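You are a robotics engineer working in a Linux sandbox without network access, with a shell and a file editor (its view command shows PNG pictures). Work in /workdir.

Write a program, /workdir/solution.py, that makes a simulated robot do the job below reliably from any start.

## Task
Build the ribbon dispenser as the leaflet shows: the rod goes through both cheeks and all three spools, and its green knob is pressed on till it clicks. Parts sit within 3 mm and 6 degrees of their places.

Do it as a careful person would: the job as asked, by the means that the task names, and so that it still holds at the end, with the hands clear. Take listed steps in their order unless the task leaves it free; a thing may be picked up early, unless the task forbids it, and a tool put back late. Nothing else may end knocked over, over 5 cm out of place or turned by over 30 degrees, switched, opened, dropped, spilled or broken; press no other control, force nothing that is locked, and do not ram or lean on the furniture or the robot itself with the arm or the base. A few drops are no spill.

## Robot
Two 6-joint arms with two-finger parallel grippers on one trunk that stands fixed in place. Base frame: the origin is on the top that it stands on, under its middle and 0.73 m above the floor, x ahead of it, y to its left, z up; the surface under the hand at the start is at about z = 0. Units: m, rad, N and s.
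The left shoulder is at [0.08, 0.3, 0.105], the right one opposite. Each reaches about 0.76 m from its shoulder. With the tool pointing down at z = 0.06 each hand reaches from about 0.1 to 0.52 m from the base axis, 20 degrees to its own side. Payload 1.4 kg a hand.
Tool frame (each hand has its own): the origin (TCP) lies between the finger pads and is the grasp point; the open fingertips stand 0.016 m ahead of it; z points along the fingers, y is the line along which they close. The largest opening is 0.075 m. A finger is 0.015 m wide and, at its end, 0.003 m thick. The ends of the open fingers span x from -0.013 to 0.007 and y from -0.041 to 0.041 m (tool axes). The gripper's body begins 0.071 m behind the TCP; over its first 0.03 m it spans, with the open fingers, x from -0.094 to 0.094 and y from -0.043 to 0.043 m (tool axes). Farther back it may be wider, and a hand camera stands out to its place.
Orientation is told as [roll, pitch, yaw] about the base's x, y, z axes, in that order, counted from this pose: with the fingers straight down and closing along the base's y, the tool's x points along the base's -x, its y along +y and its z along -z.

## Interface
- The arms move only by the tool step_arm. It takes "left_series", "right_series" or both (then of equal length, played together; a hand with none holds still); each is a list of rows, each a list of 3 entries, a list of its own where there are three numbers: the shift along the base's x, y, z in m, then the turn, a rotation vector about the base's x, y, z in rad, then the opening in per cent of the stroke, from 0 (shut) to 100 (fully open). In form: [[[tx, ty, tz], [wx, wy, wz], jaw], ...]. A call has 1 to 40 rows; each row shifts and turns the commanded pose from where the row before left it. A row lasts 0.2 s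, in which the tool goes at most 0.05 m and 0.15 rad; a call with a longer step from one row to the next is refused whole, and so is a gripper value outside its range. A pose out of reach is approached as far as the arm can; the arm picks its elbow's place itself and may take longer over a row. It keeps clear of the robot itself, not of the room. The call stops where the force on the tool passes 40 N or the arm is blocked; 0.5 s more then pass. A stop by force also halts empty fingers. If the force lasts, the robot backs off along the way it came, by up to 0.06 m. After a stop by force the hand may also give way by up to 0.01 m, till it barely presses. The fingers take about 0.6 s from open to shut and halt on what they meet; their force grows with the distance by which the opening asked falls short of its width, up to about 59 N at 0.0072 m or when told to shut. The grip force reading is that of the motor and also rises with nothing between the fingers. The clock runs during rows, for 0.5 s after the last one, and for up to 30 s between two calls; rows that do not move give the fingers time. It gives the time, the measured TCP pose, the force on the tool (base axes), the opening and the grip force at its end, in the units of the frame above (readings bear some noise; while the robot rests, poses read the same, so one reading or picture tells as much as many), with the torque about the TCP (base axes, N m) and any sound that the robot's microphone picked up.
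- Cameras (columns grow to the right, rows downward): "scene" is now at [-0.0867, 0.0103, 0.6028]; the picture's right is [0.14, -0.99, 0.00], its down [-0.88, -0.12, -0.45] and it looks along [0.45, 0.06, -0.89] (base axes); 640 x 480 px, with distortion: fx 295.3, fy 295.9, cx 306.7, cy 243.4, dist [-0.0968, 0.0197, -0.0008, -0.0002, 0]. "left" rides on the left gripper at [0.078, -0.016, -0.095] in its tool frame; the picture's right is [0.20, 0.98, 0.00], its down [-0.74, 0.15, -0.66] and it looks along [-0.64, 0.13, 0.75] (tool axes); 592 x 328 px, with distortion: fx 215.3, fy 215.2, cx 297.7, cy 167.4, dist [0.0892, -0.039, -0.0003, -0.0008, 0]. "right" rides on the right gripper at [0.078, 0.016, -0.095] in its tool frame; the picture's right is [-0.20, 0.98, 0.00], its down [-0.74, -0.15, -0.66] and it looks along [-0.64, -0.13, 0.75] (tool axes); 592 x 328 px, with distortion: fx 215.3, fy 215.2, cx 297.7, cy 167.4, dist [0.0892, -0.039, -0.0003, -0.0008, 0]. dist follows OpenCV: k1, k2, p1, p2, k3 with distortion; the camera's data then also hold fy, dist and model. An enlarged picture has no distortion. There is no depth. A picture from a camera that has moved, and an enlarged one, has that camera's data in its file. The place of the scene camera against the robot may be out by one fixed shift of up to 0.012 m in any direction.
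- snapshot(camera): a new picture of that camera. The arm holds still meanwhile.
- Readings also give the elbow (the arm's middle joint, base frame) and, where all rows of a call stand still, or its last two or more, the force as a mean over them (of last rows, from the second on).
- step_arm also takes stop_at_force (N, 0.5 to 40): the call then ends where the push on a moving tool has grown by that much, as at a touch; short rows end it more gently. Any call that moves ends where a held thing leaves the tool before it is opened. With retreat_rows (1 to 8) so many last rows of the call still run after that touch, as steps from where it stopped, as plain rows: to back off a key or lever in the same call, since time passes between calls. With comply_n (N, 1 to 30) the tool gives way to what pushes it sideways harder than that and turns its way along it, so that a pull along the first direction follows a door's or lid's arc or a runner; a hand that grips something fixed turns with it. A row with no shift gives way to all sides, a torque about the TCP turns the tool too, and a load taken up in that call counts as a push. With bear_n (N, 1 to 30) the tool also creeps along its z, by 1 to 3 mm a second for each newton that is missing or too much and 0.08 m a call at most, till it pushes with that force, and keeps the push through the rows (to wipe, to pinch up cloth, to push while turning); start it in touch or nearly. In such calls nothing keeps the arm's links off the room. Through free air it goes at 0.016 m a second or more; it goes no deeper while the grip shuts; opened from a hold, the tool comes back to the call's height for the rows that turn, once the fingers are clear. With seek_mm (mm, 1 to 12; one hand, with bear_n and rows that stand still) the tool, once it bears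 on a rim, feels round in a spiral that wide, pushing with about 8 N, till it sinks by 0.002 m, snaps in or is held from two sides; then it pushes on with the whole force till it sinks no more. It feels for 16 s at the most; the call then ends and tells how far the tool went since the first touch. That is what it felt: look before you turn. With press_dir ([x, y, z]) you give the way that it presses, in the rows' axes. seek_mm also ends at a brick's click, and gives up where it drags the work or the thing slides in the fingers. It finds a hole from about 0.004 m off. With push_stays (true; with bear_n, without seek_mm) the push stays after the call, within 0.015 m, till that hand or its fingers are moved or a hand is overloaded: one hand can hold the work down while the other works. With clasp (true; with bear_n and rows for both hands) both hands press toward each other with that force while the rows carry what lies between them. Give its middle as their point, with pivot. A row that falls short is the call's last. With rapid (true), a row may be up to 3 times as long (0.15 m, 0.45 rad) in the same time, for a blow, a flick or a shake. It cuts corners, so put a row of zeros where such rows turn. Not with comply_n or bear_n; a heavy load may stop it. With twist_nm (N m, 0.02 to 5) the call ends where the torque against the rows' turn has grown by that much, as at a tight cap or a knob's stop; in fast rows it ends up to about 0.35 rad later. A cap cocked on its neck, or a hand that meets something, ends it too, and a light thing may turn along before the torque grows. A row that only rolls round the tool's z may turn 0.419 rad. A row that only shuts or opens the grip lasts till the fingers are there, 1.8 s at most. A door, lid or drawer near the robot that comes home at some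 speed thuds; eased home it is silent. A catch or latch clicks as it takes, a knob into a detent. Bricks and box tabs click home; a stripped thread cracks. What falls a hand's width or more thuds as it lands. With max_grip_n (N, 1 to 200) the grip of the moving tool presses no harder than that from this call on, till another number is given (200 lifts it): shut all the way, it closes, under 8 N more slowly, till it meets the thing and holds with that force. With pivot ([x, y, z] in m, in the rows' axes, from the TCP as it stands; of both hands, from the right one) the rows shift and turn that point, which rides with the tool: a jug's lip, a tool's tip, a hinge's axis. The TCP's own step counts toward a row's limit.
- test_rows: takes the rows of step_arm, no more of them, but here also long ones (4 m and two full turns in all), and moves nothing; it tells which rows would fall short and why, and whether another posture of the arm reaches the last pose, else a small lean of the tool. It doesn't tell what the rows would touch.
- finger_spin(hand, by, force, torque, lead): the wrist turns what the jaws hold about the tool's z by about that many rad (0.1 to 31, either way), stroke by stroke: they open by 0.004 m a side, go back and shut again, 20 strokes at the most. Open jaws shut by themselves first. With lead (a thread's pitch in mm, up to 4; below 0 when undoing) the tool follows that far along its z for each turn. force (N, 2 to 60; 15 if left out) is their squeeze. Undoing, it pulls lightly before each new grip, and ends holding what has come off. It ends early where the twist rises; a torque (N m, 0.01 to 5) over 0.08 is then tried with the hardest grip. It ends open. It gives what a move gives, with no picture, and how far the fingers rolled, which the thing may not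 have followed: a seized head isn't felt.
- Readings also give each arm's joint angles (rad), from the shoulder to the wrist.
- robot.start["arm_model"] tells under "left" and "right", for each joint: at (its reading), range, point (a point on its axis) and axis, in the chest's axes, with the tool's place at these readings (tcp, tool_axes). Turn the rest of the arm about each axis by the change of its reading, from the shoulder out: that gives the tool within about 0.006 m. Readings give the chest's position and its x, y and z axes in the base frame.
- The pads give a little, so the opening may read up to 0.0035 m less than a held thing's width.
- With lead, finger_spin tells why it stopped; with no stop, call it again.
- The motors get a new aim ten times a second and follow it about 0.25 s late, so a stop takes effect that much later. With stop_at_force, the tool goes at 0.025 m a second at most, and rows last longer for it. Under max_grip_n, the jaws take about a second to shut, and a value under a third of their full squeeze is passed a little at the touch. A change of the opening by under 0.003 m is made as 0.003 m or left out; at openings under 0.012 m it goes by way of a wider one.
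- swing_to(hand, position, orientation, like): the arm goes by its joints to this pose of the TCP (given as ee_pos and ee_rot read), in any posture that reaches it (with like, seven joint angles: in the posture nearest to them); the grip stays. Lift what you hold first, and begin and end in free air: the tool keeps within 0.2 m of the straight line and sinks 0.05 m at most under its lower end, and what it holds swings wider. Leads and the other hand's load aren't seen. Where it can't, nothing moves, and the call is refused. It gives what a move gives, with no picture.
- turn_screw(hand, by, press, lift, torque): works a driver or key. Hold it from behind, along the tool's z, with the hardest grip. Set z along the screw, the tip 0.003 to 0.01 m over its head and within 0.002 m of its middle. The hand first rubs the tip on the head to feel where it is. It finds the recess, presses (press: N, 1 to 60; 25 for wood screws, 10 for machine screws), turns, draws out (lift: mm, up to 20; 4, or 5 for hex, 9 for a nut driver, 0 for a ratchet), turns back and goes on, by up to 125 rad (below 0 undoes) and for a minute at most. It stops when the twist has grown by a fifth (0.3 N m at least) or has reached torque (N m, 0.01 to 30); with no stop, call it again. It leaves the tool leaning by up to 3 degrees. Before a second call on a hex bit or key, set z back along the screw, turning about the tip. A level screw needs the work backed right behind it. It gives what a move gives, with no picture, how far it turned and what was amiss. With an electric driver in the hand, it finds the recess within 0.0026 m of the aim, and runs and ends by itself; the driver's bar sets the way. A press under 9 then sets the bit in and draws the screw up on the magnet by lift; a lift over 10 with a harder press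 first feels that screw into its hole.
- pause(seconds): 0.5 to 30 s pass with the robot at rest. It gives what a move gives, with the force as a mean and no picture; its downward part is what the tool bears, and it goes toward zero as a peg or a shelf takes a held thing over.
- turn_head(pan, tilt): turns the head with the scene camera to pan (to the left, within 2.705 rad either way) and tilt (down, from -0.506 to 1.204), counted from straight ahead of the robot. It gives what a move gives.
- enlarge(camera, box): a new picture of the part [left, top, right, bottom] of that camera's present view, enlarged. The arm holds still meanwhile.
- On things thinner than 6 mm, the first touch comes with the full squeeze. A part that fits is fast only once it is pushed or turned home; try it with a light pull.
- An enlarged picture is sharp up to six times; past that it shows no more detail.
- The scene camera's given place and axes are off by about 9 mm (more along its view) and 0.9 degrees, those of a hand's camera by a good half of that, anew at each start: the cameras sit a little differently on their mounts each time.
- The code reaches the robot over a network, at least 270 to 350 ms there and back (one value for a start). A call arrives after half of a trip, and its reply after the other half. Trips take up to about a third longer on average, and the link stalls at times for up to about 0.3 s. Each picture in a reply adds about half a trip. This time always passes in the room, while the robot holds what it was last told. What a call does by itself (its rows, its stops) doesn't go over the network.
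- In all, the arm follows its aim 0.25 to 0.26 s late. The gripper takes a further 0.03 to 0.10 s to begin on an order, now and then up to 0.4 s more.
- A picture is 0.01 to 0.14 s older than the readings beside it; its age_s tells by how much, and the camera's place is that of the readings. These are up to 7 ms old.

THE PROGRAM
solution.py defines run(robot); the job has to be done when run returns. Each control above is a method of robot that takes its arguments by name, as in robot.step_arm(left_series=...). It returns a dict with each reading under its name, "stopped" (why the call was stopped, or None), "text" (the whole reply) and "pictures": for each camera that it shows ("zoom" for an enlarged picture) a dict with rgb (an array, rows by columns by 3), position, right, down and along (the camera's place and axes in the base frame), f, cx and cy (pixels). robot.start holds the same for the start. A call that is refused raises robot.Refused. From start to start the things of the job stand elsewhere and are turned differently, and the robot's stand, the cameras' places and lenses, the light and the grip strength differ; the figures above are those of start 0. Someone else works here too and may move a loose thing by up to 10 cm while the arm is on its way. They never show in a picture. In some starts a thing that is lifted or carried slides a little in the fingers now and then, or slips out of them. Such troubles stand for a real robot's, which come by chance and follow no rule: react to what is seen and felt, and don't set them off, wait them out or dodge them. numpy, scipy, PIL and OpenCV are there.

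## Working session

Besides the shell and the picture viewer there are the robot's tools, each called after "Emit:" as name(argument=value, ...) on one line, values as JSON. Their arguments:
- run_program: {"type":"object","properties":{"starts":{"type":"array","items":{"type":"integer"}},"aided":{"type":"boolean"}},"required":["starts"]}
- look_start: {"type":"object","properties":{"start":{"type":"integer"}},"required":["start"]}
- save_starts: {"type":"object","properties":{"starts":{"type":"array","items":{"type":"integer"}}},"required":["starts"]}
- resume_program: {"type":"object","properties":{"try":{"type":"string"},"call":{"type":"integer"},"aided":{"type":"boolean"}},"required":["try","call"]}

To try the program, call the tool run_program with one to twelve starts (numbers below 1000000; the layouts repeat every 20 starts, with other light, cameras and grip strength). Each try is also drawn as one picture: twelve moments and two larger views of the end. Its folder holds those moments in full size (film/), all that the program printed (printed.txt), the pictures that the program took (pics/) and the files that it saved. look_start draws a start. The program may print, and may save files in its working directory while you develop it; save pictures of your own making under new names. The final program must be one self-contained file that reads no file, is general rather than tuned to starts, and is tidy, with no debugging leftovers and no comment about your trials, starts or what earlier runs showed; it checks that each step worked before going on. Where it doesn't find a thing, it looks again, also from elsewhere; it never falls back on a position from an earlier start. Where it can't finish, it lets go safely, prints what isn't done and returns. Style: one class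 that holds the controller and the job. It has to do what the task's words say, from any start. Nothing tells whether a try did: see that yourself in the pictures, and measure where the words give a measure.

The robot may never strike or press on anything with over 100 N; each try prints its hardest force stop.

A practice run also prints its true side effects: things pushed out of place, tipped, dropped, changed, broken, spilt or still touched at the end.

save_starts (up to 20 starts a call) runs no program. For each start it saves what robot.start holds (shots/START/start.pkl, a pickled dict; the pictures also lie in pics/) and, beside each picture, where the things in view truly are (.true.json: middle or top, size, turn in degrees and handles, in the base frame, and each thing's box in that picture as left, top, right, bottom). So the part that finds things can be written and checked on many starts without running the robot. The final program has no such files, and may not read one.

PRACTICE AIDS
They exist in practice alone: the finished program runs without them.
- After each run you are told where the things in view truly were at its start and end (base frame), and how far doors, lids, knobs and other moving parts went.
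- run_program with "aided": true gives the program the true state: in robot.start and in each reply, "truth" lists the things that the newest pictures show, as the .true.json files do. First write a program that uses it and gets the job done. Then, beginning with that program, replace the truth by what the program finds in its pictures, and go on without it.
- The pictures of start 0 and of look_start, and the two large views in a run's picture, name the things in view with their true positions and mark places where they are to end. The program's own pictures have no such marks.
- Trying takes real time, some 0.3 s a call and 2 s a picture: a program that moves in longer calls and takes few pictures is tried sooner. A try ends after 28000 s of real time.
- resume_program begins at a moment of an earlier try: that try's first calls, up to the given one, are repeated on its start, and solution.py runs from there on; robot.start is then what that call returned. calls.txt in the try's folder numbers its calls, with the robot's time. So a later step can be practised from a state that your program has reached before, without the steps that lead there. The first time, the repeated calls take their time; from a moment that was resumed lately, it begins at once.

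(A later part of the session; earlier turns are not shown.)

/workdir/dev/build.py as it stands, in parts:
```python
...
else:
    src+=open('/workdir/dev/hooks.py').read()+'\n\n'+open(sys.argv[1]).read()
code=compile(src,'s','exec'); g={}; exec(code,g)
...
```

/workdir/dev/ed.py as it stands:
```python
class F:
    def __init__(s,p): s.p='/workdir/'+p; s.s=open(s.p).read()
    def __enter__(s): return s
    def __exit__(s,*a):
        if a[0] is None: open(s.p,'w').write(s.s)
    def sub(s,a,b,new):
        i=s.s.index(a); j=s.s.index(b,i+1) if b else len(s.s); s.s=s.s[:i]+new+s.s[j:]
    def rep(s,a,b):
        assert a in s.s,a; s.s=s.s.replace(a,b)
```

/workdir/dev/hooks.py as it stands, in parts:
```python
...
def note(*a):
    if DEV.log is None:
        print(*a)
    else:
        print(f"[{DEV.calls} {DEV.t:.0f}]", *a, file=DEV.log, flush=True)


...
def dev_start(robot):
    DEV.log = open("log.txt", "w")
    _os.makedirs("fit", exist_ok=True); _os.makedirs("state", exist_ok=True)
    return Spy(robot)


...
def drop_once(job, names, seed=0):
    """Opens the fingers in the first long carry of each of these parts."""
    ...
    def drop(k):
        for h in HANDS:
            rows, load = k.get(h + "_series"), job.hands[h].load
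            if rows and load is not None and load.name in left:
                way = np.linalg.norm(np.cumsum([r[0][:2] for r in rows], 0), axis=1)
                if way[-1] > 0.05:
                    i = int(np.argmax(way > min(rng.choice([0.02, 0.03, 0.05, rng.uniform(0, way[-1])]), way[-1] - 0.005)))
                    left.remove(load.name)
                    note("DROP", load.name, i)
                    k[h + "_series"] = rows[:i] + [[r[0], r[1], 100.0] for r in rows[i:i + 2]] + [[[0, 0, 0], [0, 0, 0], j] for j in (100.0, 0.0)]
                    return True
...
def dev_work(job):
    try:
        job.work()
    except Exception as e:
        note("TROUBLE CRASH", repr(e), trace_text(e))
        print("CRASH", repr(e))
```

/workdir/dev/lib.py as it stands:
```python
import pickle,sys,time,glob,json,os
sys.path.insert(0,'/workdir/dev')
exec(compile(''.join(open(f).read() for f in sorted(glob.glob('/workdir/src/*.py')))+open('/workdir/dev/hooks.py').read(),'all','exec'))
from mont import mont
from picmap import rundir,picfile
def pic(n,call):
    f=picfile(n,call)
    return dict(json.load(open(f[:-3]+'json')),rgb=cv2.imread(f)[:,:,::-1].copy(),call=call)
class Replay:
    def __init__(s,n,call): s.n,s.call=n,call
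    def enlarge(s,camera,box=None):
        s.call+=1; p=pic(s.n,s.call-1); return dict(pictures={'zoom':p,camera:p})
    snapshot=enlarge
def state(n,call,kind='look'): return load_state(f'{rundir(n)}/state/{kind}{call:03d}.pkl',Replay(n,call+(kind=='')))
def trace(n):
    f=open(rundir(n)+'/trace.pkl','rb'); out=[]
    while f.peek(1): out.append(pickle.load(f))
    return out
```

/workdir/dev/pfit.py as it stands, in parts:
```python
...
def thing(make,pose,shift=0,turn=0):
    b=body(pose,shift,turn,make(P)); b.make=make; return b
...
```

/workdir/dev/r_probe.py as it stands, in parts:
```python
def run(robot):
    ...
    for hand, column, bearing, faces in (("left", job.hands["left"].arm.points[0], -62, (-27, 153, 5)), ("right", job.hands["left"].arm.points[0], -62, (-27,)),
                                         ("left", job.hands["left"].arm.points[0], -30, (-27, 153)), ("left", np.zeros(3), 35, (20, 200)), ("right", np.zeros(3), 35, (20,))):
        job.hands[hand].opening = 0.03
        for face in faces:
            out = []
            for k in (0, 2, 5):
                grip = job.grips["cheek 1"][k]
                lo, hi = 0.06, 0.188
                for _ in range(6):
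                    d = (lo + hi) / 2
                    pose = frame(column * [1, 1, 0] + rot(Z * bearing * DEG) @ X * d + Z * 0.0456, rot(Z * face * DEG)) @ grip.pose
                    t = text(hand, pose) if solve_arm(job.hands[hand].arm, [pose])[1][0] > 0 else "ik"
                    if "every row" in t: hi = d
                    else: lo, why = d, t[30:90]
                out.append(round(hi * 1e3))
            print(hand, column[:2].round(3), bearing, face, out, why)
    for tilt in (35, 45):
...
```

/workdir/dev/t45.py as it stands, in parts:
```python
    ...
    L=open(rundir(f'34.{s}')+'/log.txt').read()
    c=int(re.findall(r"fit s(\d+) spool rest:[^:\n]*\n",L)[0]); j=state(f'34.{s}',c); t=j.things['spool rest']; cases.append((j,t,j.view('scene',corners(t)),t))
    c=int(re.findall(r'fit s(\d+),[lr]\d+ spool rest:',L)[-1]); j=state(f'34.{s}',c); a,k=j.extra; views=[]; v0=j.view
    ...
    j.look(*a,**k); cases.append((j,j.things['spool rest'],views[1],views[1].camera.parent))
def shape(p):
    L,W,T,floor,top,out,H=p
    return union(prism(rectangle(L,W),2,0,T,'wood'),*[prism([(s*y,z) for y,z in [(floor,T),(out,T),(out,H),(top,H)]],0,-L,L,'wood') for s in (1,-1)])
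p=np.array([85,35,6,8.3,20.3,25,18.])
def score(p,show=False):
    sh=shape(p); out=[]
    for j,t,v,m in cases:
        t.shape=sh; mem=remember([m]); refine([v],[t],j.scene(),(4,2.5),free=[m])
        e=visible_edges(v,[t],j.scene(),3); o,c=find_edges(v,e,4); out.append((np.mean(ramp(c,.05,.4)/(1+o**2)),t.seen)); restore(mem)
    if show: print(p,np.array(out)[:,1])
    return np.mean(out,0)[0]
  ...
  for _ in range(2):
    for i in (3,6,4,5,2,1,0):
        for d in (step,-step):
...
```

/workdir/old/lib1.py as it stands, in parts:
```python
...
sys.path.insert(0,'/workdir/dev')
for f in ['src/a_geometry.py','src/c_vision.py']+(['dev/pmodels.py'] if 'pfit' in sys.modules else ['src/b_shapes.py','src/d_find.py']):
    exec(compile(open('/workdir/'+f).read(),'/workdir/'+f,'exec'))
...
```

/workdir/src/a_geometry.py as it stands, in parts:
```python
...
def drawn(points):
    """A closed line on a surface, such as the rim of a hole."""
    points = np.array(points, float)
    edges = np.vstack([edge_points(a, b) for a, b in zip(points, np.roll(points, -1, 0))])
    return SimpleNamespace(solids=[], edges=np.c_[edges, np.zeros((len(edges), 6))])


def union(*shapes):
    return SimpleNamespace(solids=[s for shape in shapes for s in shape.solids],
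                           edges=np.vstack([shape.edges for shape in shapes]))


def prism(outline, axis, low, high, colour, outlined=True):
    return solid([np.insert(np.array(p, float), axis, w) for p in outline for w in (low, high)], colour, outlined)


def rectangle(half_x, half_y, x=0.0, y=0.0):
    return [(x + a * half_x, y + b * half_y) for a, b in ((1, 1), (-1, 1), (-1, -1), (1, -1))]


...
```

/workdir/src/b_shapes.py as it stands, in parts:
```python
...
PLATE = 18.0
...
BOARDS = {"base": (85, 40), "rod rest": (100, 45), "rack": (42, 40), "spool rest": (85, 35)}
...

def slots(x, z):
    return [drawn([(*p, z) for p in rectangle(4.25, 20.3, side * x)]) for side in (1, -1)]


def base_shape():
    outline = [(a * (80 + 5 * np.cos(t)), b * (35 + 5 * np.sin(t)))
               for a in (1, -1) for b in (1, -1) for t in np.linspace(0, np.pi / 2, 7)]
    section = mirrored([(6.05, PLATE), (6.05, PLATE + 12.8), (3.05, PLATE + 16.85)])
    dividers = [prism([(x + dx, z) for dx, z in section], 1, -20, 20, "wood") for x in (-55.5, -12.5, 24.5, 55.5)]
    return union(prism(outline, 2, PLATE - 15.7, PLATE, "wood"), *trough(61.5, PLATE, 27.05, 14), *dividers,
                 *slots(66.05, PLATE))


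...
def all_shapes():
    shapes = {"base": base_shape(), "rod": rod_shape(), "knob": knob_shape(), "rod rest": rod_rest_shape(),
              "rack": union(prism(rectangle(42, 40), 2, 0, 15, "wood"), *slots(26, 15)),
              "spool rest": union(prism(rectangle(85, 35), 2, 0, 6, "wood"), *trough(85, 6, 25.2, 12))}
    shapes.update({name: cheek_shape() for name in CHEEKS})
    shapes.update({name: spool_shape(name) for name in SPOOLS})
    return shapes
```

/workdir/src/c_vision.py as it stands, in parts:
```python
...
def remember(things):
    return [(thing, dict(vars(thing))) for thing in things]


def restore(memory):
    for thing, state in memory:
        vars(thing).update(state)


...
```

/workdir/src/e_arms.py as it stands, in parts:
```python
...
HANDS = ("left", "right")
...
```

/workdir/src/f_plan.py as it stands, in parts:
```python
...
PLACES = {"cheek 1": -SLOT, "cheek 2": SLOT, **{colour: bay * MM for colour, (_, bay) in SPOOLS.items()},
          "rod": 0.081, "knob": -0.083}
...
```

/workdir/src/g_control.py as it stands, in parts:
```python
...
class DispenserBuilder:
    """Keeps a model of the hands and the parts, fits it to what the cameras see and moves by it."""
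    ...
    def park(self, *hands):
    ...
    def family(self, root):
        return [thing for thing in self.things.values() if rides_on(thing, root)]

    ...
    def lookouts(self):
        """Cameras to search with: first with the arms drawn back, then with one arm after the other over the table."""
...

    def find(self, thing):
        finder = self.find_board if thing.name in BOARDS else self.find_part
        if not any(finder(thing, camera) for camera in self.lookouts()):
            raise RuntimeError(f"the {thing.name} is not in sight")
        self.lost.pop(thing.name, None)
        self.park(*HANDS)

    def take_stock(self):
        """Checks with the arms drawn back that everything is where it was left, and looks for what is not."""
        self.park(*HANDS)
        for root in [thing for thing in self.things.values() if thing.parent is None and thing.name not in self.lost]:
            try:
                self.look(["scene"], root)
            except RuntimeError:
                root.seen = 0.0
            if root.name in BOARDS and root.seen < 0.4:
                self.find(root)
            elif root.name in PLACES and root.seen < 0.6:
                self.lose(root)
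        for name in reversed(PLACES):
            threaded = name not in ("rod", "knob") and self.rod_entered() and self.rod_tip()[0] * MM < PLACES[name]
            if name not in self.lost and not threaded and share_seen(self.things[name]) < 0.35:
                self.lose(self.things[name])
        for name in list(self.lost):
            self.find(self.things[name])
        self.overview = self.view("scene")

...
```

View /workdir/my/a.png

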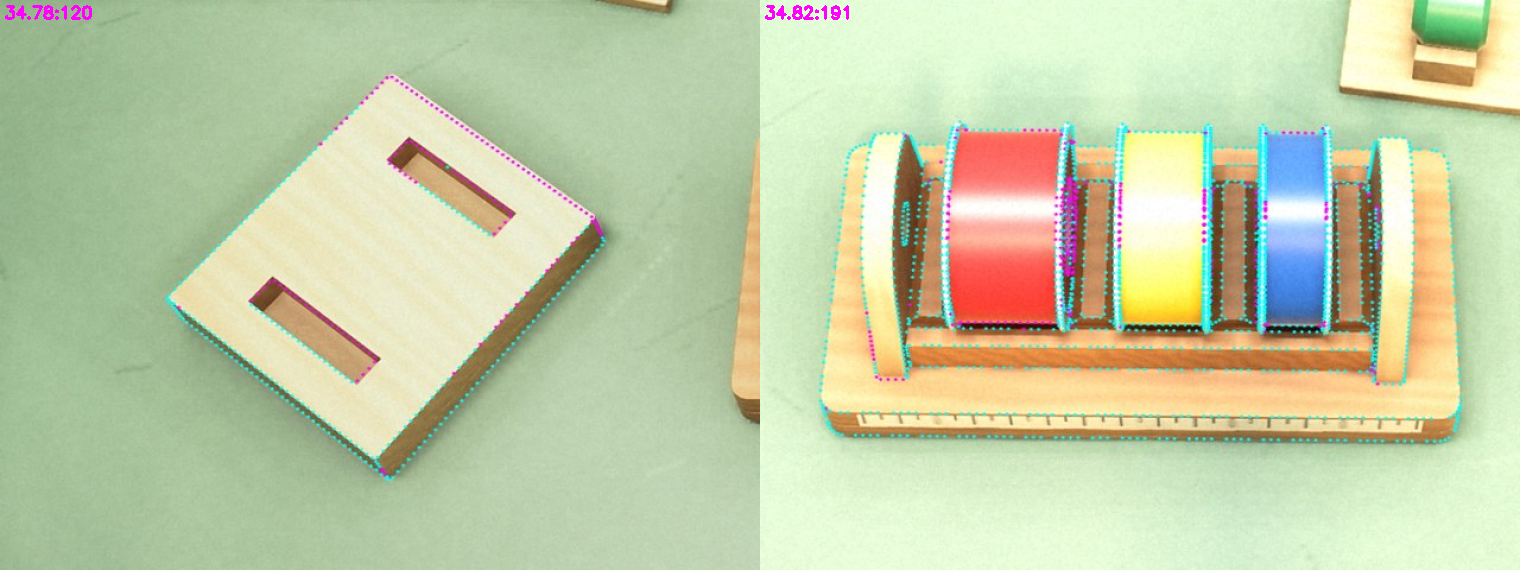

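```bash
cd /workdir && python3 - <<'EOF'
s=open('dev/t45.py').read().replace('spool rest','rack')
i=s.index('def shape'); j=s.index('def score')
s=s[:i]+'''def shape(p):
    L,W,T,x,a,b=p
    return union(prism(rectangle(L,W),2,0,T,'wood'),*[drawn([(*q,T) for q in rectangle(a,b,s*x)]) for s in (1,-1)])
p=np.array([42,40,15,26,4.25,20.3])
'''+s[j:]
s=s.replace('(3,6,4,5,2,1,0)','range(6)')
open('dev/t46.py','w').write(s)
EOF
OMP_NUM_THREADS=1 python3 dev/t46.py
```

```text
[42.   40.   15.   26.    4.25 20.3 ] [0.6  0.84 0.68 0.95 0.83 0.9  0.74 0.82 0.84 0.98 0.73 0.81 0.72 0.96 0.72 0.9 ]
[42.5  40.   15.   26.    4.25 20.8 ] [0.74 0.96 0.92 0.96 0.97 0.97 0.97 0.93 0.99 0.98 0.98 0.96 0.99 0.94 0.97 0.96]
[42.5  40.   14.8  26.    4.45 21.  ] [0.75 0.94 0.92 0.95 0.98 0.97 0.98 0.9  0.99 0.98 0.99 0.97 0.99 0.95 0.97 0.97]
```

```bash
cd /workdir && cat > /tmp/e6.py <<'EOF'
from ed import F
with F('src/b_shapes.py') as f:
    f.sub('def slots','def base_shape','''def slots(x, z, half_width, half_length):
    return [drawn([(*p, z) for p in rectangle(half_width, half_length, side * x)]) for side in (1, -1)]


''')
    f.rep('slots(66.05, PLATE)','slots(66.05, PLATE, 4.25, 20.3)')
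    f.rep('prism(rectangle(42, 40), 2, 0, 15, "wood"), *slots(26, 15)','prism(rectangle(42.5, 40), 2, 0, 15, "wood"), *slots(26, 15, 4.45, 21)')
with F('src/g_control.py') as f:
    f.sub('    def find(self','    def take_stock','''    def find(self, thing):
        """Searches for a thing from one place after another; only an empty holder may stay unfound."""
        finder, before = self.find_board if thing.name in BOARDS else self.find_part, remember(self.family(thing))
        if not any(finder(thing, camera) for camera in self.lookouts()):
            restore(before)
            if thing.name in ("base", *PLACES) or len(before) > 1:
                raise RuntimeError(f"the {thing.name} is not in sight")
        self.lost.pop(thing.name, None)
        self.park(*HANDS)

''')
with F('dev/hooks.py') as f:
    f.rep('rng.choice([0.02, 0.03, 0.05, rng.uniform(0, way[-1])])','rng.choice([0.002, 0.015, 0.04, rng.uniform(0, way[-1])])')
EOF
PYTHONPATH=dev python3 /tmp/e6.py; cat > dev/r_drop.py <<'EOF'
MOST_SETBACKS = 8


def run(robot):
    job = DispenserBuilder(dev_start(robot))
    k = int(robot.start["pictures"]["scene"]["f"] * 10) + int(robot.start["pictures"]["left"]["cx"] * 10)
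    names = [["cheek 1", "cheek 2", "red", "cheek 1", "cheek 2", "yellow", "blue"][k % 7], ["rod", "knob"][k // 7 % 2]]
    note("DROPS", names)
    drop_once(job, names)
    dev_work(job)
EOF
python3 dev/build.py dev/r_drop.py
```

```text
2047 lines
```

Emit:
run_program(starts=[100,101,103,105,106,107,109,110,113,115,117,119], aided=true)

```text
start 100: the program ran to its end; ended at 1639 s after 688 calls; force stops 0; side effects: none; picture: runs/035_start100/film.png
truly, at the start (base frame, m): dispenser base middle [0.227, -0.079, 0.018], turned 2.0 degrees; red ribbon spool middle [0.356, 0.065, 0.036], turned 90.0 degrees; yellow ribbon spool middle [0.357, 0.181, 0.036], turned 90.0 degrees; blue ribbon spool middle [0.357, 0.125, 0.036], turned 90.0 degrees; dispenser cheek middle [0.073, 0.086, 0.037], turned 31.0 degrees; dispenser cheek middle [0.117, 0.113, 0.037], turned 31.0 degrees; dispenser rod middle [0.279, -0.241, 0.023], turned -53.0 degrees; end knob middle [0.198, -0.208, 0.022], turned 130.0 degrees; letter l type block middle [0.27, 0.269, 0.012], turned -75.0 degrees; letter a type block middle [0.247, 0.338, 0.012], turned -71.0 degrees; dispenser leaflet middle [0.531, -0.163, 0.133], turned -88.0 degrees; rod rest middle [0.257, -0.253, 0.012], turned -56.0 degrees; letter u type block middle [0.292, 0.44, 0.012], turned -157.0 degrees; spool rest middle [0.357, 0.121, 0.009], turned -90.0 degrees; lock wedge middle [0.18, 0.265, 0.011], turned -77.0 degrees; letter t type block middle [0.167, 0.334, 0.012], turned -96.0 degrees
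truly, at the end (base frame, m): dispenser base middle [0.215, 0.013, 0.018], turned -90.0 degrees; red ribbon spool middle [0.218, 0.049, 0.052], turned -131.0 degrees; yellow ribbon spool middle [0.218, 0.01, 0.057], turned -118.0 degrees; blue ribbon spool middle [0.219, -0.024, 0.056], turned -154.0 degrees; dispenser cheek middle [0.218, -0.053, 0.053], turned -91.0 degrees; dispenser cheek middle [0.216, 0.08, 0.046], turned 91.0 degrees; dispenser rod middle [0.218, 0.006, 0.058], turned 6.0 degrees; end knob middle [0.295, 0.049, 0.011], turned -152.0 degrees; letter a type block middle [0.247, 0.338, 0.012], turned -71.0 degrees; letter t type block middle [0.167, 0.334, 0.012], turned -96.0 degrees; letter u type block middle [0.292, 0.44, 0.012], turned -157.0 degrees; rod rest middle [0.267, -0.325, 0.012], turned -47.0 degrees; lock wedge middle [0.18, 0.265, 0.011], turned -77.0 degrees; letter l type block middle [0.27, 0.269, 0.012], turned -75.0 degrees; letter h type block middle [0.293, 0.53, 0.012], turned -93.0 degrees; type leaflet middle [0.506, 0.559, 0.133], turned -87.0 degrees
Setback: the red has left the hand.
Setback: the knob has left the hand.
Setback: the right hand did not get to its place.
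Setback: the base is not where it was.
While putting back: the base is not where it was.
Setback: the base is not where it was.
Setback: the base is not where it was.
Setback: the red is not where it was.
Setback: the base is not where it was.
Not done: red, yellow, rod, knob.

start 101: the program ran to its end; ended at 371 s after 216 calls; force stops 0; side effects: none; picture: runs/035_start101/film.png
truly, at the start (base frame, m): dispenser base middle [0.187, 0.053, 0.018], turned -168.0 degrees; red ribbon spool middle [0.363, 0.119, 0.036], turned 82.0 degrees; yellow ribbon spool middle [0.38, 0.234, 0.036], turned 82.0 degrees; blue ribbon spool middle [0.372, 0.179, 0.036], turned 82.0 degrees; dispenser cheek middle [0.241, 0.211, 0.037], turned 33.0 degrees; dispenser cheek middle [0.284, 0.239, 0.037], turned 33.0 degrees; dispenser rod middle [0.385, -0.131, 0.023], turned -106.0 degrees; end knob middle [0.364, -0.046, 0.022], turned 77.0 degrees; spool rest middle [0.371, 0.175, 0.009], turned -98.0 degrees; slotted rack middle [0.263, 0.225, 0.008], turned -57.0 degrees; letter l type block middle [0.386, 0.463, 0.012], turned -84.0 degrees; rod rest middle [0.363, -0.12, 0.012], turned -110.0 degrees; lock wedge middle [0.296, 0.472, 0.011], turned -86.0 degrees; letter a type block middle [0.372, 0.535, 0.012], turned -80.0 degrees; letter t type block middle [0.293, 0.542, 0.012], turned -105.0 degrees; dispenser leaflet middle [0.593, 0.059, 0.133], turned -95.0 degrees
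truly, at the end (base frame, m): dispenser base middle [0.223, 0.016, 0.018], turned -91.0 degrees; red ribbon spool middle [0.363, 0.119, 0.036], turned 82.0 degrees; yellow ribbon spool middle [0.38, 0.234, 0.036], turned 82.0 degrees; blue ribbon spool middle [0.372, 0.179, 0.036], turned 82.0 degrees; dispenser cheek middle [0.214, -0.015, 0.039], turned 135.0 degrees; dispenser cheek middle [0.223, 0.082, 0.04], turned 90.0 degrees; dispenser rod middle [0.385, -0.131, 0.023], turned -106.0 degrees; end knob middle [0.364, -0.046, 0.022], turned 77.0 degrees; lock wedge middle [0.296, 0.472, 0.011], turned -86.0 degrees; letter t type block middle [0.293, 0.542, 0.012], turned -105.0 degrees; letter l type block middle [0.386, 0.463, 0.012], turned -84.0 degrees; slotted rack middle [0.263, 0.226, 0.008], turned -58.0 degrees; letter a type block middle [0.372, 0.535, 0.012], turned -80.0 degrees; spool rest middle [0.371, 0.175, 0.009], turned -98.0 degrees; letter u type block middle [0.432, 0.629, 0.012], turned -166.0 degrees; rod rest middle [0.363, -0.12, 0.012], turned -110.0 degrees
Setback: the cheek 2 has left the hand.
Setback: the cheek 2 is not where it was.
Setback: the cheek 2 is not where it was.
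Setback: the cheek 2 is not where it was.
Setback: the cheek 2 is not where it was.
Setback: the cheek 2 is not where it was.
Setback: the cheek 2 is not where it was.
Setback: the cheek 2 is not where it was.
Not done: cheek 2, red, yellow, blue, rod, knob.

start 103: the program ran to its end; ended at 692 s after 425 calls; force stops 0; side effects: none; picture: runs/035_start103/film.png
truly, at the start (base frame, m): dispenser base middle [0.186, 0.002, 0.018], turned 51.0 degrees; red ribbon spool middle [0.328, 0.166, 0.036], turned 83.0 degrees; yellow ribbon spool middle [0.342, 0.281, 0.036], turned 83.0 degrees; blue ribbon spool middle [0.335, 0.225, 0.036], turned 83.0 degrees; dispenser cheek middle [0.157, 0.181, 0.037], turned 4.0 degrees; dispenser cheek middle [0.209, 0.185, 0.037], turned 4.0 degrees; dispenser rod middle [0.383, -0.165, 0.023], turned -76.0 degrees; end knob middle [0.322, -0.102, 0.022], turned 107.0 degrees; spool rest middle [0.335, 0.221, 0.009], turned -97.0 degrees; rod rest middle [0.358, -0.167, 0.012], turned -79.0 degrees; letter l type block middle [0.263, 0.394, 0.012], turned -75.0 degrees; letter a type block middle [0.239, 0.463, 0.012], turned -71.0 degrees; slotted rack middle [0.183, 0.183, 0.008], turned -86.0 degrees; dispenser leaflet middle [0.524, 0.041, 0.133], turned -85.0 degrees; letter t type block middle [0.159, 0.458, 0.012], turned -96.0 degrees; letter u type block middle [0.283, 0.566, 0.012], turned -157.0 degrees
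truly, at the end (base frame, m): dispenser base middle [0.221, 0.018, 0.018], turned -90.0 degrees; red ribbon spool middle [0.221, 0.052, 0.048], turned -78.0 degrees; yellow ribbon spool middle [0.221, 0.012, 0.048], turned -165.0 degrees; blue ribbon spool middle [0.221, -0.023, 0.048], turned 0.0 degrees; dispenser cheek middle [0.221, -0.048, 0.04], turned 90.0 degrees; dispenser cheek middle [0.221, 0.083, 0.04], turned 90.0 degrees; dispenser rod middle [0.221, 0.012, 0.048], turned 0.0 degrees; end knob middle [0.221, 0.1, 0.048], turned 0.0 degrees; lock wedge middle [0.173, 0.389, 0.011], turned -77.0 degrees; letter l type block middle [0.263, 0.394, 0.012], turned -75.0 degrees; letter a type block middle [0.239, 0.463, 0.012], turned -71.0 degrees; letter t type block middle [0.159, 0.458, 0.012], turned -96.0 degrees; letter u type block middle [0.283, 0.566, 0.012], turned -157.0 degrees; spool rest middle [0.335, 0.221, 0.009], turned -97.0 degrees; slotted rack middle [0.183, 0.183, 0.008], turned -86.0 degrees; rod rest middle [0.358, -0.167, 0.012], turned -79.0 degrees
Setback: the blue has left the hand.
Setback: the knob has left the hand.
The dispenser is built.

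start 105: the program ran to its end; ended at 914 s after 558 calls; force stops 0; side effects: none; picture: runs/035_start105/film.png
truly, at the start (base frame, m): dispenser base middle [0.238, -0.103, 0.018], turned 35.0 degrees; red ribbon spool middle [0.425, 0.031, 0.036], turned 102.0 degrees; yellow ribbon spool middle [0.401, 0.145, 0.036], turned 102.0 degrees; blue ribbon spool middle [0.412, 0.09, 0.036], turned 102.0 degrees; dispenser cheek middle [0.158, 0.177, 0.037], turned -19.0 degrees; dispenser cheek middle [0.207, 0.161, 0.037], turned -19.0 degrees; dispenser rod middle [0.333, -0.335, 0.023], turned -76.0 degrees; end knob middle [0.271, -0.272, 0.022], turned 107.0 degrees; letter l type block middle [0.365, 0.283, 0.012], turned -77.0 degrees; letter a type block middle [0.343, 0.353, 0.012], turned -73.0 degrees; rod rest middle [0.308, -0.337, 0.012], turned -79.0 degrees; lock wedge middle [0.275, 0.281, 0.011], turned -79.0 degrees; letter t type block middle [0.264, 0.351, 0.012], turned -98.0 degrees; letter u type block middle [0.391, 0.454, 0.012], turned -159.0 degrees; spool rest middle [0.413, 0.086, 0.009], turned -78.0 degrees; letter h type block middle [0.395, 0.544, 0.012], turned -95.0 degrees
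truly, at the end (base frame, m): dispenser base middle [0.218, 0.008, 0.018], turned -89.0 degrees; red ribbon spool middle [0.218, 0.042, 0.048], turned -179.0 degrees; yellow ribbon spool middle [0.219, 0.002, 0.048], turned -179.0 degrees; blue ribbon spool middle [0.219, -0.032, 0.048], turned -119.0 degrees; dispenser cheek middle [0.218, 0.074, 0.04], turned 91.0 degrees; dispenser cheek middle [0.219, -0.058, 0.04], turned 90.0 degrees; dispenser rod middle [0.219, 0.002, 0.048], turned -180.0 degrees; end knob middle [0.218, 0.09, 0.048], turned -180.0 degrees; letter t type block middle [0.264, 0.351, 0.012], turned -98.0 degrees; rod rest middle [0.314, -0.336, 0.012], turned -80.0 degrees; lock wedge middle [0.275, 0.281, 0.011], turned -79.0 degrees; letter a type block middle [0.343, 0.353, 0.012], turned -73.0 degrees; letter u type block middle [0.391, 0.454, 0.012], turned -159.0 degrees; letter l type block middle [0.365, 0.283, 0.012], turned -77.0 degrees; letter h type block middle [0.395, 0.544, 0.012], turned -95.0 degrees; slotted rack middle [0.183, 0.168, 0.008], turned -108.0 degrees
Setback: the red has left the hand.
Setback: the left hand did not get to its place.
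Setback: the left hand did not get to its place.
Setback: the knob has left the hand.
The dispenser is built.

start 106: the program ran to its end; ended at 810 s after 388 calls; force stops 0; side effects: none; picture: runs/035_start106/film.png
truly, at the start (base frame, m): dispenser base middle [0.266, 0.013, 0.018], turned 106.0 degrees; red ribbon spool middle [0.411, 0.036, 0.036], turned 93.0 degrees; yellow ribbon spool middle [0.405, 0.151, 0.036], turned 93.0 degrees; blue ribbon spool middle [0.408, 0.096, 0.036], turned 93.0 degrees; dispenser cheek middle [0.211, 0.186, 0.037], turned 4.0 degrees; dispenser cheek middle [0.263, 0.19, 0.037], turned 4.0 degrees; dispenser rod middle [0.426, -0.195, 0.023], turned -52.0 degrees; end knob middle [0.345, -0.163, 0.022], turned 131.0 degrees; letter l type block middle [0.337, 0.364, 0.012], turned -73.0 degrees; rod rest middle [0.404, -0.207, 0.012], turned -56.0 degrees; lock wedge middle [0.248, 0.357, 0.011], turned -75.0 degrees; letter a type block middle [0.312, 0.432, 0.012], turned -69.0 degrees; slotted rack middle [0.237, 0.188, 0.008], turned -86.0 degrees; spool rest middle [0.408, 0.092, 0.009], turned -87.0 degrees; letter u type block middle [0.353, 0.536, 0.012], turned -155.0 degrees; dispenser leaflet middle [0.601, -0.056, 0.133], turned -87.0 degrees
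truly, at the end (base frame, m): dispenser base middle [0.224, 0.017, 0.018], turned -91.0 degrees; red ribbon spool middle [0.224, 0.05, 0.048], turned 179.0 degrees; yellow ribbon spool middle [0.224, 0.01, 0.048], turned 179.0 degrees; blue ribbon spool middle [0.224, -0.023, 0.048], turned 179.0 degrees; dispenser cheek middle [0.223, -0.049, 0.04], turned 89.0 degrees; dispenser cheek middle [0.225, 0.083, 0.04], turned 89.0 degrees; dispenser rod middle [0.427, -0.2, 0.026], turned 31.0 degrees; end knob middle [0.345, -0.163, 0.022], turned 117.0 degrees; letter t type block middle [0.232, 0.426, 0.012], turned -94.0 degrees; lock wedge middle [0.248, 0.357, 0.011], turned -75.0 degrees; letter a type block middle [0.312, 0.432, 0.012], turned -69.0 degrees; letter l type block middle [0.337, 0.364, 0.012], turned -73.0 degrees; letter u type block middle [0.353, 0.536, 0.012], turned -155.0 degrees; slotted rack middle [0.236, 0.188, 0.008], turned -86.0 degrees; letter h type block middle [0.35, 0.626, 0.012], turned -91.0 degrees; rod rest middle [0.405, -0.206, 0.012], turned -55.0 degrees
Setback: the base has left the hand.
Setback: the blue has left the hand.
Setback: the rod has left the hand.
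Setback: the rod is not where it was.
Setback: the rod is not where it was.
Setback: the rod is not where it was.
Setback: the rod is not where it was.
Setback: the rod is not where it was.
Not done: rod, knob.

start 107: the program ran to its end; ended at 414 s after 210 calls; force stops 0; side effects: none; picture: runs/035_start107/film.png
truly, at the start (base frame, m): dispenser base middle [0.212, -0.048, 0.018], turned -112.0 degrees; red ribbon spool middle [0.334, -0.041, 0.036], turned 81.0 degrees; yellow ribbon spool middle [0.351, 0.074, 0.036], turned 81.0 degrees; blue ribbon spool middle [0.343, 0.018, 0.036], turned 81.0 degrees; dispenser cheek middle [0.122, 0.134, 0.037], turned -15.0 degrees; dispenser cheek middle [0.172, 0.12, 0.037], turned -15.0 degrees; dispenser rod middle [0.23, -0.34, 0.023], turned -105.0 degrees; end knob middle [0.207, -0.255, 0.022], turned 78.0 degrees; letter a type block middle [0.299, 0.311, 0.012], turned -79.0 degrees; letter l type block middle [0.312, 0.24, 0.012], turned -83.0 degrees; rod rest middle [0.207, -0.329, 0.012], turned -109.0 degrees; letter u type block middle [0.358, 0.406, 0.012], turned -165.0 degrees; letter t type block middle [0.219, 0.319, 0.012], turned -104.0 degrees; lock wedge middle [0.223, 0.248, 0.011], turned -85.0 degrees; letter h type block middle [0.372, 0.495, 0.012], turned -101.0 degrees; type leaflet middle [0.586, 0.495, 0.133], turned -95.0 degrees
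truly, at the end (base frame, m): dispenser base middle [0.238, 0.022, 0.018], turned -96.0 degrees; red ribbon spool middle [0.334, -0.041, 0.036], turned 81.0 degrees; yellow ribbon spool middle [0.351, 0.074, 0.036], turned 81.0 degrees; blue ribbon spool middle [0.343, 0.018, 0.036], turned 81.0 degrees; dispenser cheek middle [0.145, 0.128, 0.032], turned -18.0 degrees; dispenser cheek middle [0.176, 0.12, 0.038], turned -15.0 degrees; dispenser rod middle [0.23, -0.34, 0.023], turned -105.0 degrees; end knob middle [0.207, -0.255, 0.022], turned 78.0 degrees; letter t type block middle [0.219, 0.319, 0.012], turned -104.0 degrees; rod rest middle [0.207, -0.329, 0.012], turned -109.0 degrees; letter a type block middle [0.299, 0.311, 0.012], turned -79.0 degrees; letter u type block middle [0.358, 0.406, 0.012], turned -165.0 degrees; lock wedge middle [0.223, 0.248, 0.011], turned -85.0 degrees; letter h type block middle [0.372, 0.495, 0.012], turned -101.0 degrees; letter l type block middle [0.312, 0.24, 0.012], turned -83.0 degrees; slotted rack middle [0.147, 0.127, 0.008], turned -105.0 degrees
Setback: the cheek 1 has left the hand.
Setback: the fingers missed the cheek 1.
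Setback: the fingers missed the cheek 1.
Setback: the fingers missed the cheek 1.
Setback: the fingers missed the cheek 1.
Setback: the fingers missed the cheek 1.
Setback: the fingers missed the cheek 1.
Setback: the fingers missed the cheek 1.
Not done: cheek 1, red, yellow, blue, rod, knob.

start 109: the program ran to its end; ended at 759 s after 455 calls; force stops 0; side effects: none; picture: runs/035_start109/film.png
truly, at the start (base frame, m): dispenser base middle [0.188, -0.015, 0.018], turned 134.0 degrees; red ribbon spool middle [0.399, 0.101, 0.036], turned 90.0 degrees; yellow ribbon spool middle [0.4, 0.217, 0.036], turned 90.0 degrees; blue ribbon spool middle [0.399, 0.161, 0.036], turned 90.0 degrees; dispenser cheek middle [0.19, 0.142, 0.037], turned 17.0 degrees; dispenser cheek middle [0.24, 0.157, 0.037], turned 17.0 degrees; dispenser rod middle [0.434, -0.122, 0.023], turned -69.0 degrees; end knob middle [0.366, -0.066, 0.022], turned 113.0 degrees; letter l type block middle [0.327, 0.357, 0.012], turned -73.0 degrees; spool rest middle [0.399, 0.157, 0.009], turned -90.0 degrees; letter a type block middle [0.301, 0.425, 0.012], turned -69.0 degrees; lock wedge middle [0.237, 0.349, 0.011], turned -75.0 degrees; rod rest middle [0.409, -0.126, 0.012], turned -73.0 degrees; slotted rack middle [0.215, 0.15, 0.008], turned -73.0 degrees; letter u type block middle [0.343, 0.528, 0.012], turned -155.0 degrees; dispenser leaflet middle [0.59, 0.067, 0.133], turned -82.0 degrees
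truly, at the end (base frame, m): dispenser base middle [0.234, -0.006, 0.018], turned -90.0 degrees; red ribbon spool middle [0.234, 0.029, 0.048], turned -180.0 degrees; yellow ribbon spool middle [0.234, -0.011, 0.048], turned 0.0 degrees; blue ribbon spool middle [0.235, -0.046, 0.048], turned 0.0 degrees; dispenser cheek middle [0.235, -0.071, 0.04], turned 90.0 degrees; dispenser cheek middle [0.234, 0.06, 0.04], turned 90.0 degrees; dispenser rod middle [0.235, -0.011, 0.048], turned -180.0 degrees; end knob middle [0.234, 0.077, 0.048], turned 180.0 degrees; letter t type block middle [0.221, 0.418, 0.012], turned -94.0 degrees; lock wedge middle [0.237, 0.349, 0.011], turned -75.0 degrees; letter a type block middle [0.301, 0.425, 0.012], turned -69.0 degrees; letter l type block middle [0.327, 0.357, 0.012], turned -73.0 degrees; letter u type block middle [0.343, 0.528, 0.012], turned -155.0 degrees; letter h type block middle [0.34, 0.619, 0.012], turned -91.0 degrees; slotted rack middle [0.217, 0.151, 0.008], turned -74.0 degrees; spool rest middle [0.4, 0.157, 0.009], turned -90.0 degrees
Setback: the base is not where it was.
Setback: the base has left the hand.
Setback: the red has left the hand.
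Setback: the rod has left the hand.
The dispenser is built.

start 110: the program ran to its end; ended at 506 s after 428 calls; force stops 0; side effects: none; picture: runs/035_start110/film.png
truly, at the start (base frame, m): dispenser base middle [0.185, -0.059, 0.018], turned 41.0 degrees; red ribbon spool middle [0.402, 0.218, 0.036], turned 86.0 degrees; yellow ribbon spool middle [0.411, 0.334, 0.036], turned 86.0 degrees; blue ribbon spool middle [0.407, 0.278, 0.036], turned 86.0 degrees; dispenser cheek middle [0.253, 0.166, 0.037], turned -33.0 degrees; dispenser cheek middle [0.296, 0.137, 0.037], turned -33.0 degrees; dispenser rod middle [0.419, -0.204, 0.023], turned -93.0 degrees; end knob middle [0.379, -0.126, 0.022], turned 90.0 degrees; spool rest middle [0.406, 0.274, 0.009], turned -94.0 degrees; letter l type block middle [0.39, 0.392, 0.012], turned -84.0 degrees; rod rest middle [0.395, -0.198, 0.012], turned -97.0 degrees; lock wedge middle [0.3, 0.401, 0.011], turned -86.0 degrees; letter a type block middle [0.377, 0.464, 0.012], turned -80.0 degrees; slotted rack middle [0.275, 0.151, 0.008], turned -123.0 degrees; letter t type block middle [0.297, 0.472, 0.012], turned -105.0 degrees; letter u type block middle [0.436, 0.559, 0.012], turned -166.0 degrees
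truly, at the end (base frame, m): dispenser base middle [0.204, 0.007, 0.018], turned -92.0 degrees; red ribbon spool middle [0.402, 0.218, 0.036], turned 86.0 degrees; yellow ribbon spool middle [0.411, 0.334, 0.036], turned 86.0 degrees; blue ribbon spool middle [0.407, 0.278, 0.036], turned 86.0 degrees; dispenser cheek middle [0.327, -0.196, 0.004], turned -46.0 degrees; dispenser cheek middle [0.296, 0.137, 0.037], turned -33.0 degrees; dispenser rod middle [0.467, -0.202, 0.023], turned -172.0 degrees; end knob middle [0.408, -0.136, 0.022], turned 78.0 degrees; lock wedge middle [0.3, 0.401, 0.011], turned -86.0 degrees; letter t type block middle [0.297, 0.472, 0.012], turned -105.0 degrees; letter a type block middle [0.377, 0.464, 0.012], turned -80.0 degrees; letter l type block middle [0.39, 0.392, 0.012], turned -84.0 degrees; spool rest middle [0.406, 0.274, 0.009], turned -94.0 degrees; letter u type block middle [0.436, 0.559, 0.012], turned -166.0 degrees; slotted rack middle [0.275, 0.152, 0.008], turned -123.0 degrees; rod rest middle [0.441, -0.203, 0.012], turned -82.0 degrees
Setback: the cheek 1 has left the hand.
Setback: the left hand did not get to its place.
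Setback: the right hand did not get to its place.
Setback: the right hand did not get to its place.
Setback: the fingers missed the cheek 1.
Setback: the fingers missed the cheek 1.
Setback: the fingers missed the cheek 1.
Setback: the fingers missed the cheek 1.
Not done: cheek 1, cheek 2, red, yellow, blue, rod, knob.

start 113: the program ran to its end; ended at 847 s after 533 calls; force stops 0; side effects: none; picture: runs/035_start113/film.png
truly, at the start (base frame, m): dispenser base middle [0.158, 0.051, 0.018], turned 136.0 degrees; red ribbon spool middle [0.421, -0.032, 0.036], turned 78.0 degrees; yellow ribbon spool middle [0.444, 0.082, 0.036], turned 78.0 degrees; blue ribbon spool middle [0.433, 0.027, 0.036], turned 78.0 degrees; dispenser cheek middle [0.28, 0.103, 0.037], turned 5.0 degrees; dispenser cheek middle [0.331, 0.108, 0.037], turned 5.0 degrees; dispenser rod middle [0.394, -0.374, 0.023], turned -103.0 degrees; end knob middle [0.368, -0.29, 0.022], turned 80.0 degrees; letter l type block middle [0.364, 0.257, 0.012], turned -75.0 degrees; letter a type block middle [0.34, 0.326, 0.012], turned -71.0 degrees; rod rest middle [0.371, -0.364, 0.012], turned -106.0 degrees; lock wedge middle [0.275, 0.252, 0.011], turned -77.0 degrees; letter u type block middle [0.385, 0.428, 0.012], turned -157.0 degrees; letter t type block middle [0.261, 0.321, 0.012], turned -96.0 degrees; slotted rack middle [0.305, 0.106, 0.008], turned -85.0 degrees; letter h type block middle [0.384, 0.518, 0.012], turned -93.0 degrees
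truly, at the end (base frame, m): dispenser base middle [0.201, 0.023, 0.018], turned -90.0 degrees; red ribbon spool middle [0.201, 0.057, 0.048], turned -180.0 degrees; yellow ribbon spool middle [0.201, 0.017, 0.048], turned -180.0 degrees; blue ribbon spool middle [0.201, -0.017, 0.048], turned -180.0 degrees; dispenser cheek middle [0.202, -0.043, 0.04], turned 90.0 degrees; dispenser cheek middle [0.201, 0.089, 0.04], turned 90.0 degrees; dispenser rod middle [0.202, 0.017, 0.048], turned 0.0 degrees; end knob middle [0.202, 0.105, 0.048], turned 180.0 degrees; letter t type block middle [0.261, 0.321, 0.012], turned -96.0 degrees; letter a type block middle [0.34, 0.326, 0.012], turned -71.0 degrees; lock wedge middle [0.275, 0.252, 0.011], turned -77.0 degrees; rod rest middle [0.372, -0.364, 0.012], turned -106.0 degrees; letter u type block middle [0.385, 0.428, 0.012], turned -157.0 degrees; letter h type block middle [0.384, 0.518, 0.012], turned -93.0 degrees; letter l type block middle [0.364, 0.257, 0.012], turned -75.0 degrees; slotted rack middle [0.306, 0.106, 0.008], turned -85.0 degrees
Setback: the cheek 2 has left the hand.
Setback: the rod has left the hand.
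The dispenser is built.

start 115: the program ran to its end; ended at 644 s after 497 calls; force stops 0; side effects: ty wedge tipped; ty wedge was pushed out of place; picture: runs/035_start115/film.png
truly, at the start (base frame, m): dispenser base middle [0.216, -0.05, 0.018], turned -116.0 degrees; red ribbon spool middle [0.398, 0.049, 0.036], turned 85.0 degrees; yellow ribbon spool middle [0.409, 0.164, 0.036], turned 85.0 degrees; blue ribbon spool middle [0.404, 0.109, 0.036], turned 85.0 degrees; dispenser cheek middle [0.136, 0.191, 0.037], turned -25.0 degrees; dispenser cheek middle [0.183, 0.169, 0.037], turned -25.0 degrees; dispenser rod middle [0.394, -0.136, 0.023], turned -96.0 degrees; end knob middle [0.359, -0.056, 0.022], turned 87.0 degrees; letter l type block middle [0.324, 0.352, 0.012], turned -82.0 degrees; letter a type block middle [0.309, 0.423, 0.012], turned -78.0 degrees; lock wedge middle [0.234, 0.358, 0.011], turned -84.0 degrees; rod rest middle [0.37, -0.129, 0.012], turned -100.0 degrees; spool rest middle [0.403, 0.105, 0.009], turned -95.0 degrees; letter u type block middle [0.365, 0.519, 0.012], turned -164.0 degrees; dispenser leaflet middle [0.55, -0.064, 0.133], turned -94.0 degrees; slotted rack middle [0.16, 0.18, 0.008], turned -115.0 degrees
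truly, at the end (base frame, m): dispenser base middle [0.221, 0.0, 0.018], turned -90.0 degrees; red ribbon spool middle [0.398, 0.049, 0.036], turned 85.0 degrees; yellow ribbon spool middle [0.409, 0.164, 0.036], turned 85.0 degrees; blue ribbon spool middle [0.404, 0.109, 0.036], turned 85.0 degrees; dispenser cheek middle [0.221, 0.066, 0.04], turned 90.0 degrees; dispenser cheek middle [0.33, -0.301, 0.004], turned 165.0 degrees; dispenser rod middle [0.4, -0.135, 0.023], turned 173.0 degrees; end knob middle [0.361, -0.057, 0.022], turned 58.0 degrees; letter t type block middle [0.229, 0.428, 0.012], turned -103.0 degrees; lock wedge middle [0.211, 0.403, 0.008], turned -77.0 degrees; letter a type block middle [0.309, 0.423, 0.012], turned -78.0 degrees; letter l type block middle [0.324, 0.352, 0.012], turned -82.0 degrees; letter u type block middle [0.365, 0.519, 0.012], turned -164.0 degrees; letter h type block middle [0.376, 0.609, 0.012], turned -100.0 degrees; slotted rack middle [0.174, 0.158, 0.008], turned -115.0 degrees; rod rest middle [0.375, -0.129, 0.012], turned -97.0 degrees
Setback: the cheek 2 has left the hand.
Setback: the fingers missed the cheek 2.
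Setback: the fingers missed the cheek 2.
Setback: the left hand did not get to its place.
While putting back: the cheek 2 has left the hand.
Setback: the fingers missed the cheek 2.
Setback: the fingers missed the cheek 2.
Setback: the fingers missed the cheek 2.
Setback: the fingers missed the cheek 2.
Not done: cheek 2, red, yellow, blue, rod, knob.

start 117: the program ran to its end; ended at 408 s after 233 calls; force stops 0; side effects: none; picture: runs/035_start117/film.png
truly, at the start (base frame, m): dispenser base middle [0.194, -0.047, 0.018], turned 149.0 degrees; red ribbon spool middle [0.41, 0.089, 0.036], turned 84.0 degrees; yellow ribbon spool middle [0.423, 0.204, 0.036], turned 84.0 degrees; blue ribbon spool middle [0.417, 0.149, 0.036], turned 84.0 degrees; dispenser cheek middle [0.172, 0.18, 0.037], turned 23.0 degrees; dispenser cheek middle [0.22, 0.2, 0.037], turned 23.0 degrees; dispenser rod middle [0.324, -0.315, 0.023], turned -77.0 degrees; end knob middle [0.264, -0.251, 0.022], turned 106.0 degrees; letter l type block middle [0.386, 0.299, 0.012], turned -82.0 degrees; letter a type block middle [0.371, 0.371, 0.012], turned -78.0 degrees; lock wedge middle [0.297, 0.305, 0.011], turned -84.0 degrees; rod rest middle [0.299, -0.316, 0.012], turned -81.0 degrees; letter t type block middle [0.291, 0.376, 0.012], turned -103.0 degrees; spool rest middle [0.416, 0.145, 0.009], turned -96.0 degrees; letter u type block middle [0.427, 0.467, 0.012], turned -164.0 degrees; dispenser leaflet middle [0.585, -0.135, 0.133], turned -98.0 degrees
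truly, at the end (base frame, m): dispenser base middle [0.224, 0.02, 0.018], turned -92.0 degrees; red ribbon spool middle [0.41, 0.089, 0.036], turned 84.0 degrees; yellow ribbon spool middle [0.423, 0.204, 0.036], turned 84.0 degrees; blue ribbon spool middle [0.417, 0.149, 0.036], turned 84.0 degrees; dispenser cheek middle [0.146, 0.305, 0.004], turned 110.0 degrees; dispenser cheek middle [0.226, 0.086, 0.04], turned 89.0 degrees; dispenser rod middle [0.324, -0.315, 0.023], turned -77.0 degrees; end knob middle [0.264, -0.251, 0.022], turned 106.0 degrees; letter t type block middle [0.291, 0.376, 0.012], turned -103.0 degrees; lock wedge middle [0.297, 0.305, 0.011], turned -84.0 degrees; rod rest middle [0.299, -0.316, 0.012], turned -81.0 degrees; letter a type block middle [0.371, 0.371, 0.012], turned -78.0 degrees; letter l type block middle [0.386, 0.299, 0.012], turned -82.0 degrees; letter u type block middle [0.427, 0.467, 0.012], turned -164.0 degrees; slotted rack middle [0.195, 0.19, 0.008], turned -67.0 degrees; letter h type block middle [0.438, 0.557, 0.012], turned -100.0 degrees
Setback: the left hand did not get to its place.
While putting back: the cheek 2 has left the hand.
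Setback: the fingers missed the cheek 2.
Setback: the fingers missed the cheek 2.
Setback: the fingers missed the cheek 2.
Setback: the fingers missed the cheek 2.
Setback: the fingers missed the cheek 2.
Setback: the cheek 2 is not where it was.
Setback: the fingers missed the cheek 2.
Not done: cheek 2, red, yellow, blue, rod, knob.

start 119: the program ran to its end; ended at 829 s after 498 calls; force stops 0; side effects: none; picture: runs/035_start119/film.png
truly, at the start (base frame, m): dispenser base middle [0.235, -0.037, 0.018], turned 85.0 degrees; red ribbon spool middle [0.387, 0.098, 0.036], turned 76.0 degrees; yellow ribbon spool middle [0.415, 0.21, 0.036], turned 76.0 degrees; blue ribbon spool middle [0.401, 0.156, 0.036], turned 76.0 degrees; dispenser cheek middle [0.245, 0.217, 0.037], turned 9.0 degrees; dispenser cheek middle [0.296, 0.225, 0.037], turned 9.0 degrees; dispenser rod middle [0.412, -0.199, 0.023], turned -94.0 degrees; end knob middle [0.374, -0.12, 0.022], turned 89.0 degrees; letter l type block middle [0.368, 0.325, 0.012], turned -80.0 degrees; letter a type block middle [0.351, 0.395, 0.012], turned -76.0 degrees; rod rest middle [0.388, -0.193, 0.012], turned -98.0 degrees; lock wedge middle [0.278, 0.328, 0.011], turned -82.0 degrees; spool rest middle [0.4, 0.152, 0.009], turned -104.0 degrees; slotted rack middle [0.271, 0.221, 0.008], turned -81.0 degrees; letter t type block middle [0.271, 0.399, 0.012], turned -101.0 degrees; letter u type block middle [0.405, 0.493, 0.012], turned -162.0 degrees
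truly, at the end (base frame, m): dispenser base middle [0.219, 0.022, 0.018], turned -90.0 degrees; red ribbon spool middle [0.219, 0.057, 0.048], turned -180.0 degrees; yellow ribbon spool middle [0.219, 0.016, 0.048], turned -180.0 degrees; blue ribbon spool middle [0.219, -0.018, 0.048], turned 0.0 degrees; dispenser cheek middle [0.22, -0.044, 0.04], turned 90.0 degrees; dispenser cheek middle [0.219, 0.088, 0.04], turned 90.0 degrees; dispenser rod middle [0.219, 0.015, 0.048], turned 180.0 degrees; end knob middle [0.22, 0.103, 0.048], turned 180.0 degrees; letter t type block middle [0.271, 0.399, 0.012], turned -101.0 degrees; lock wedge middle [0.278, 0.328, 0.011], turned -82.0 degrees; letter a type block middle [0.351, 0.395, 0.012], turned -76.0 degrees; letter l type block middle [0.368, 0.325, 0.012], turned -80.0 degrees; slotted rack middle [0.269, 0.221, 0.008], turned -79.0 degrees; letter u type block middle [0.405, 0.493, 0.012], turned -162.0 degrees; letter h type block middle [0.414, 0.583, 0.012], turned -98.0 degrees; rod rest middle [0.389, -0.193, 0.012], turned -98.0 degrees
Setback: the blue has left the hand.
Setback: the knob has left the hand.
The dispenser is built.
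```

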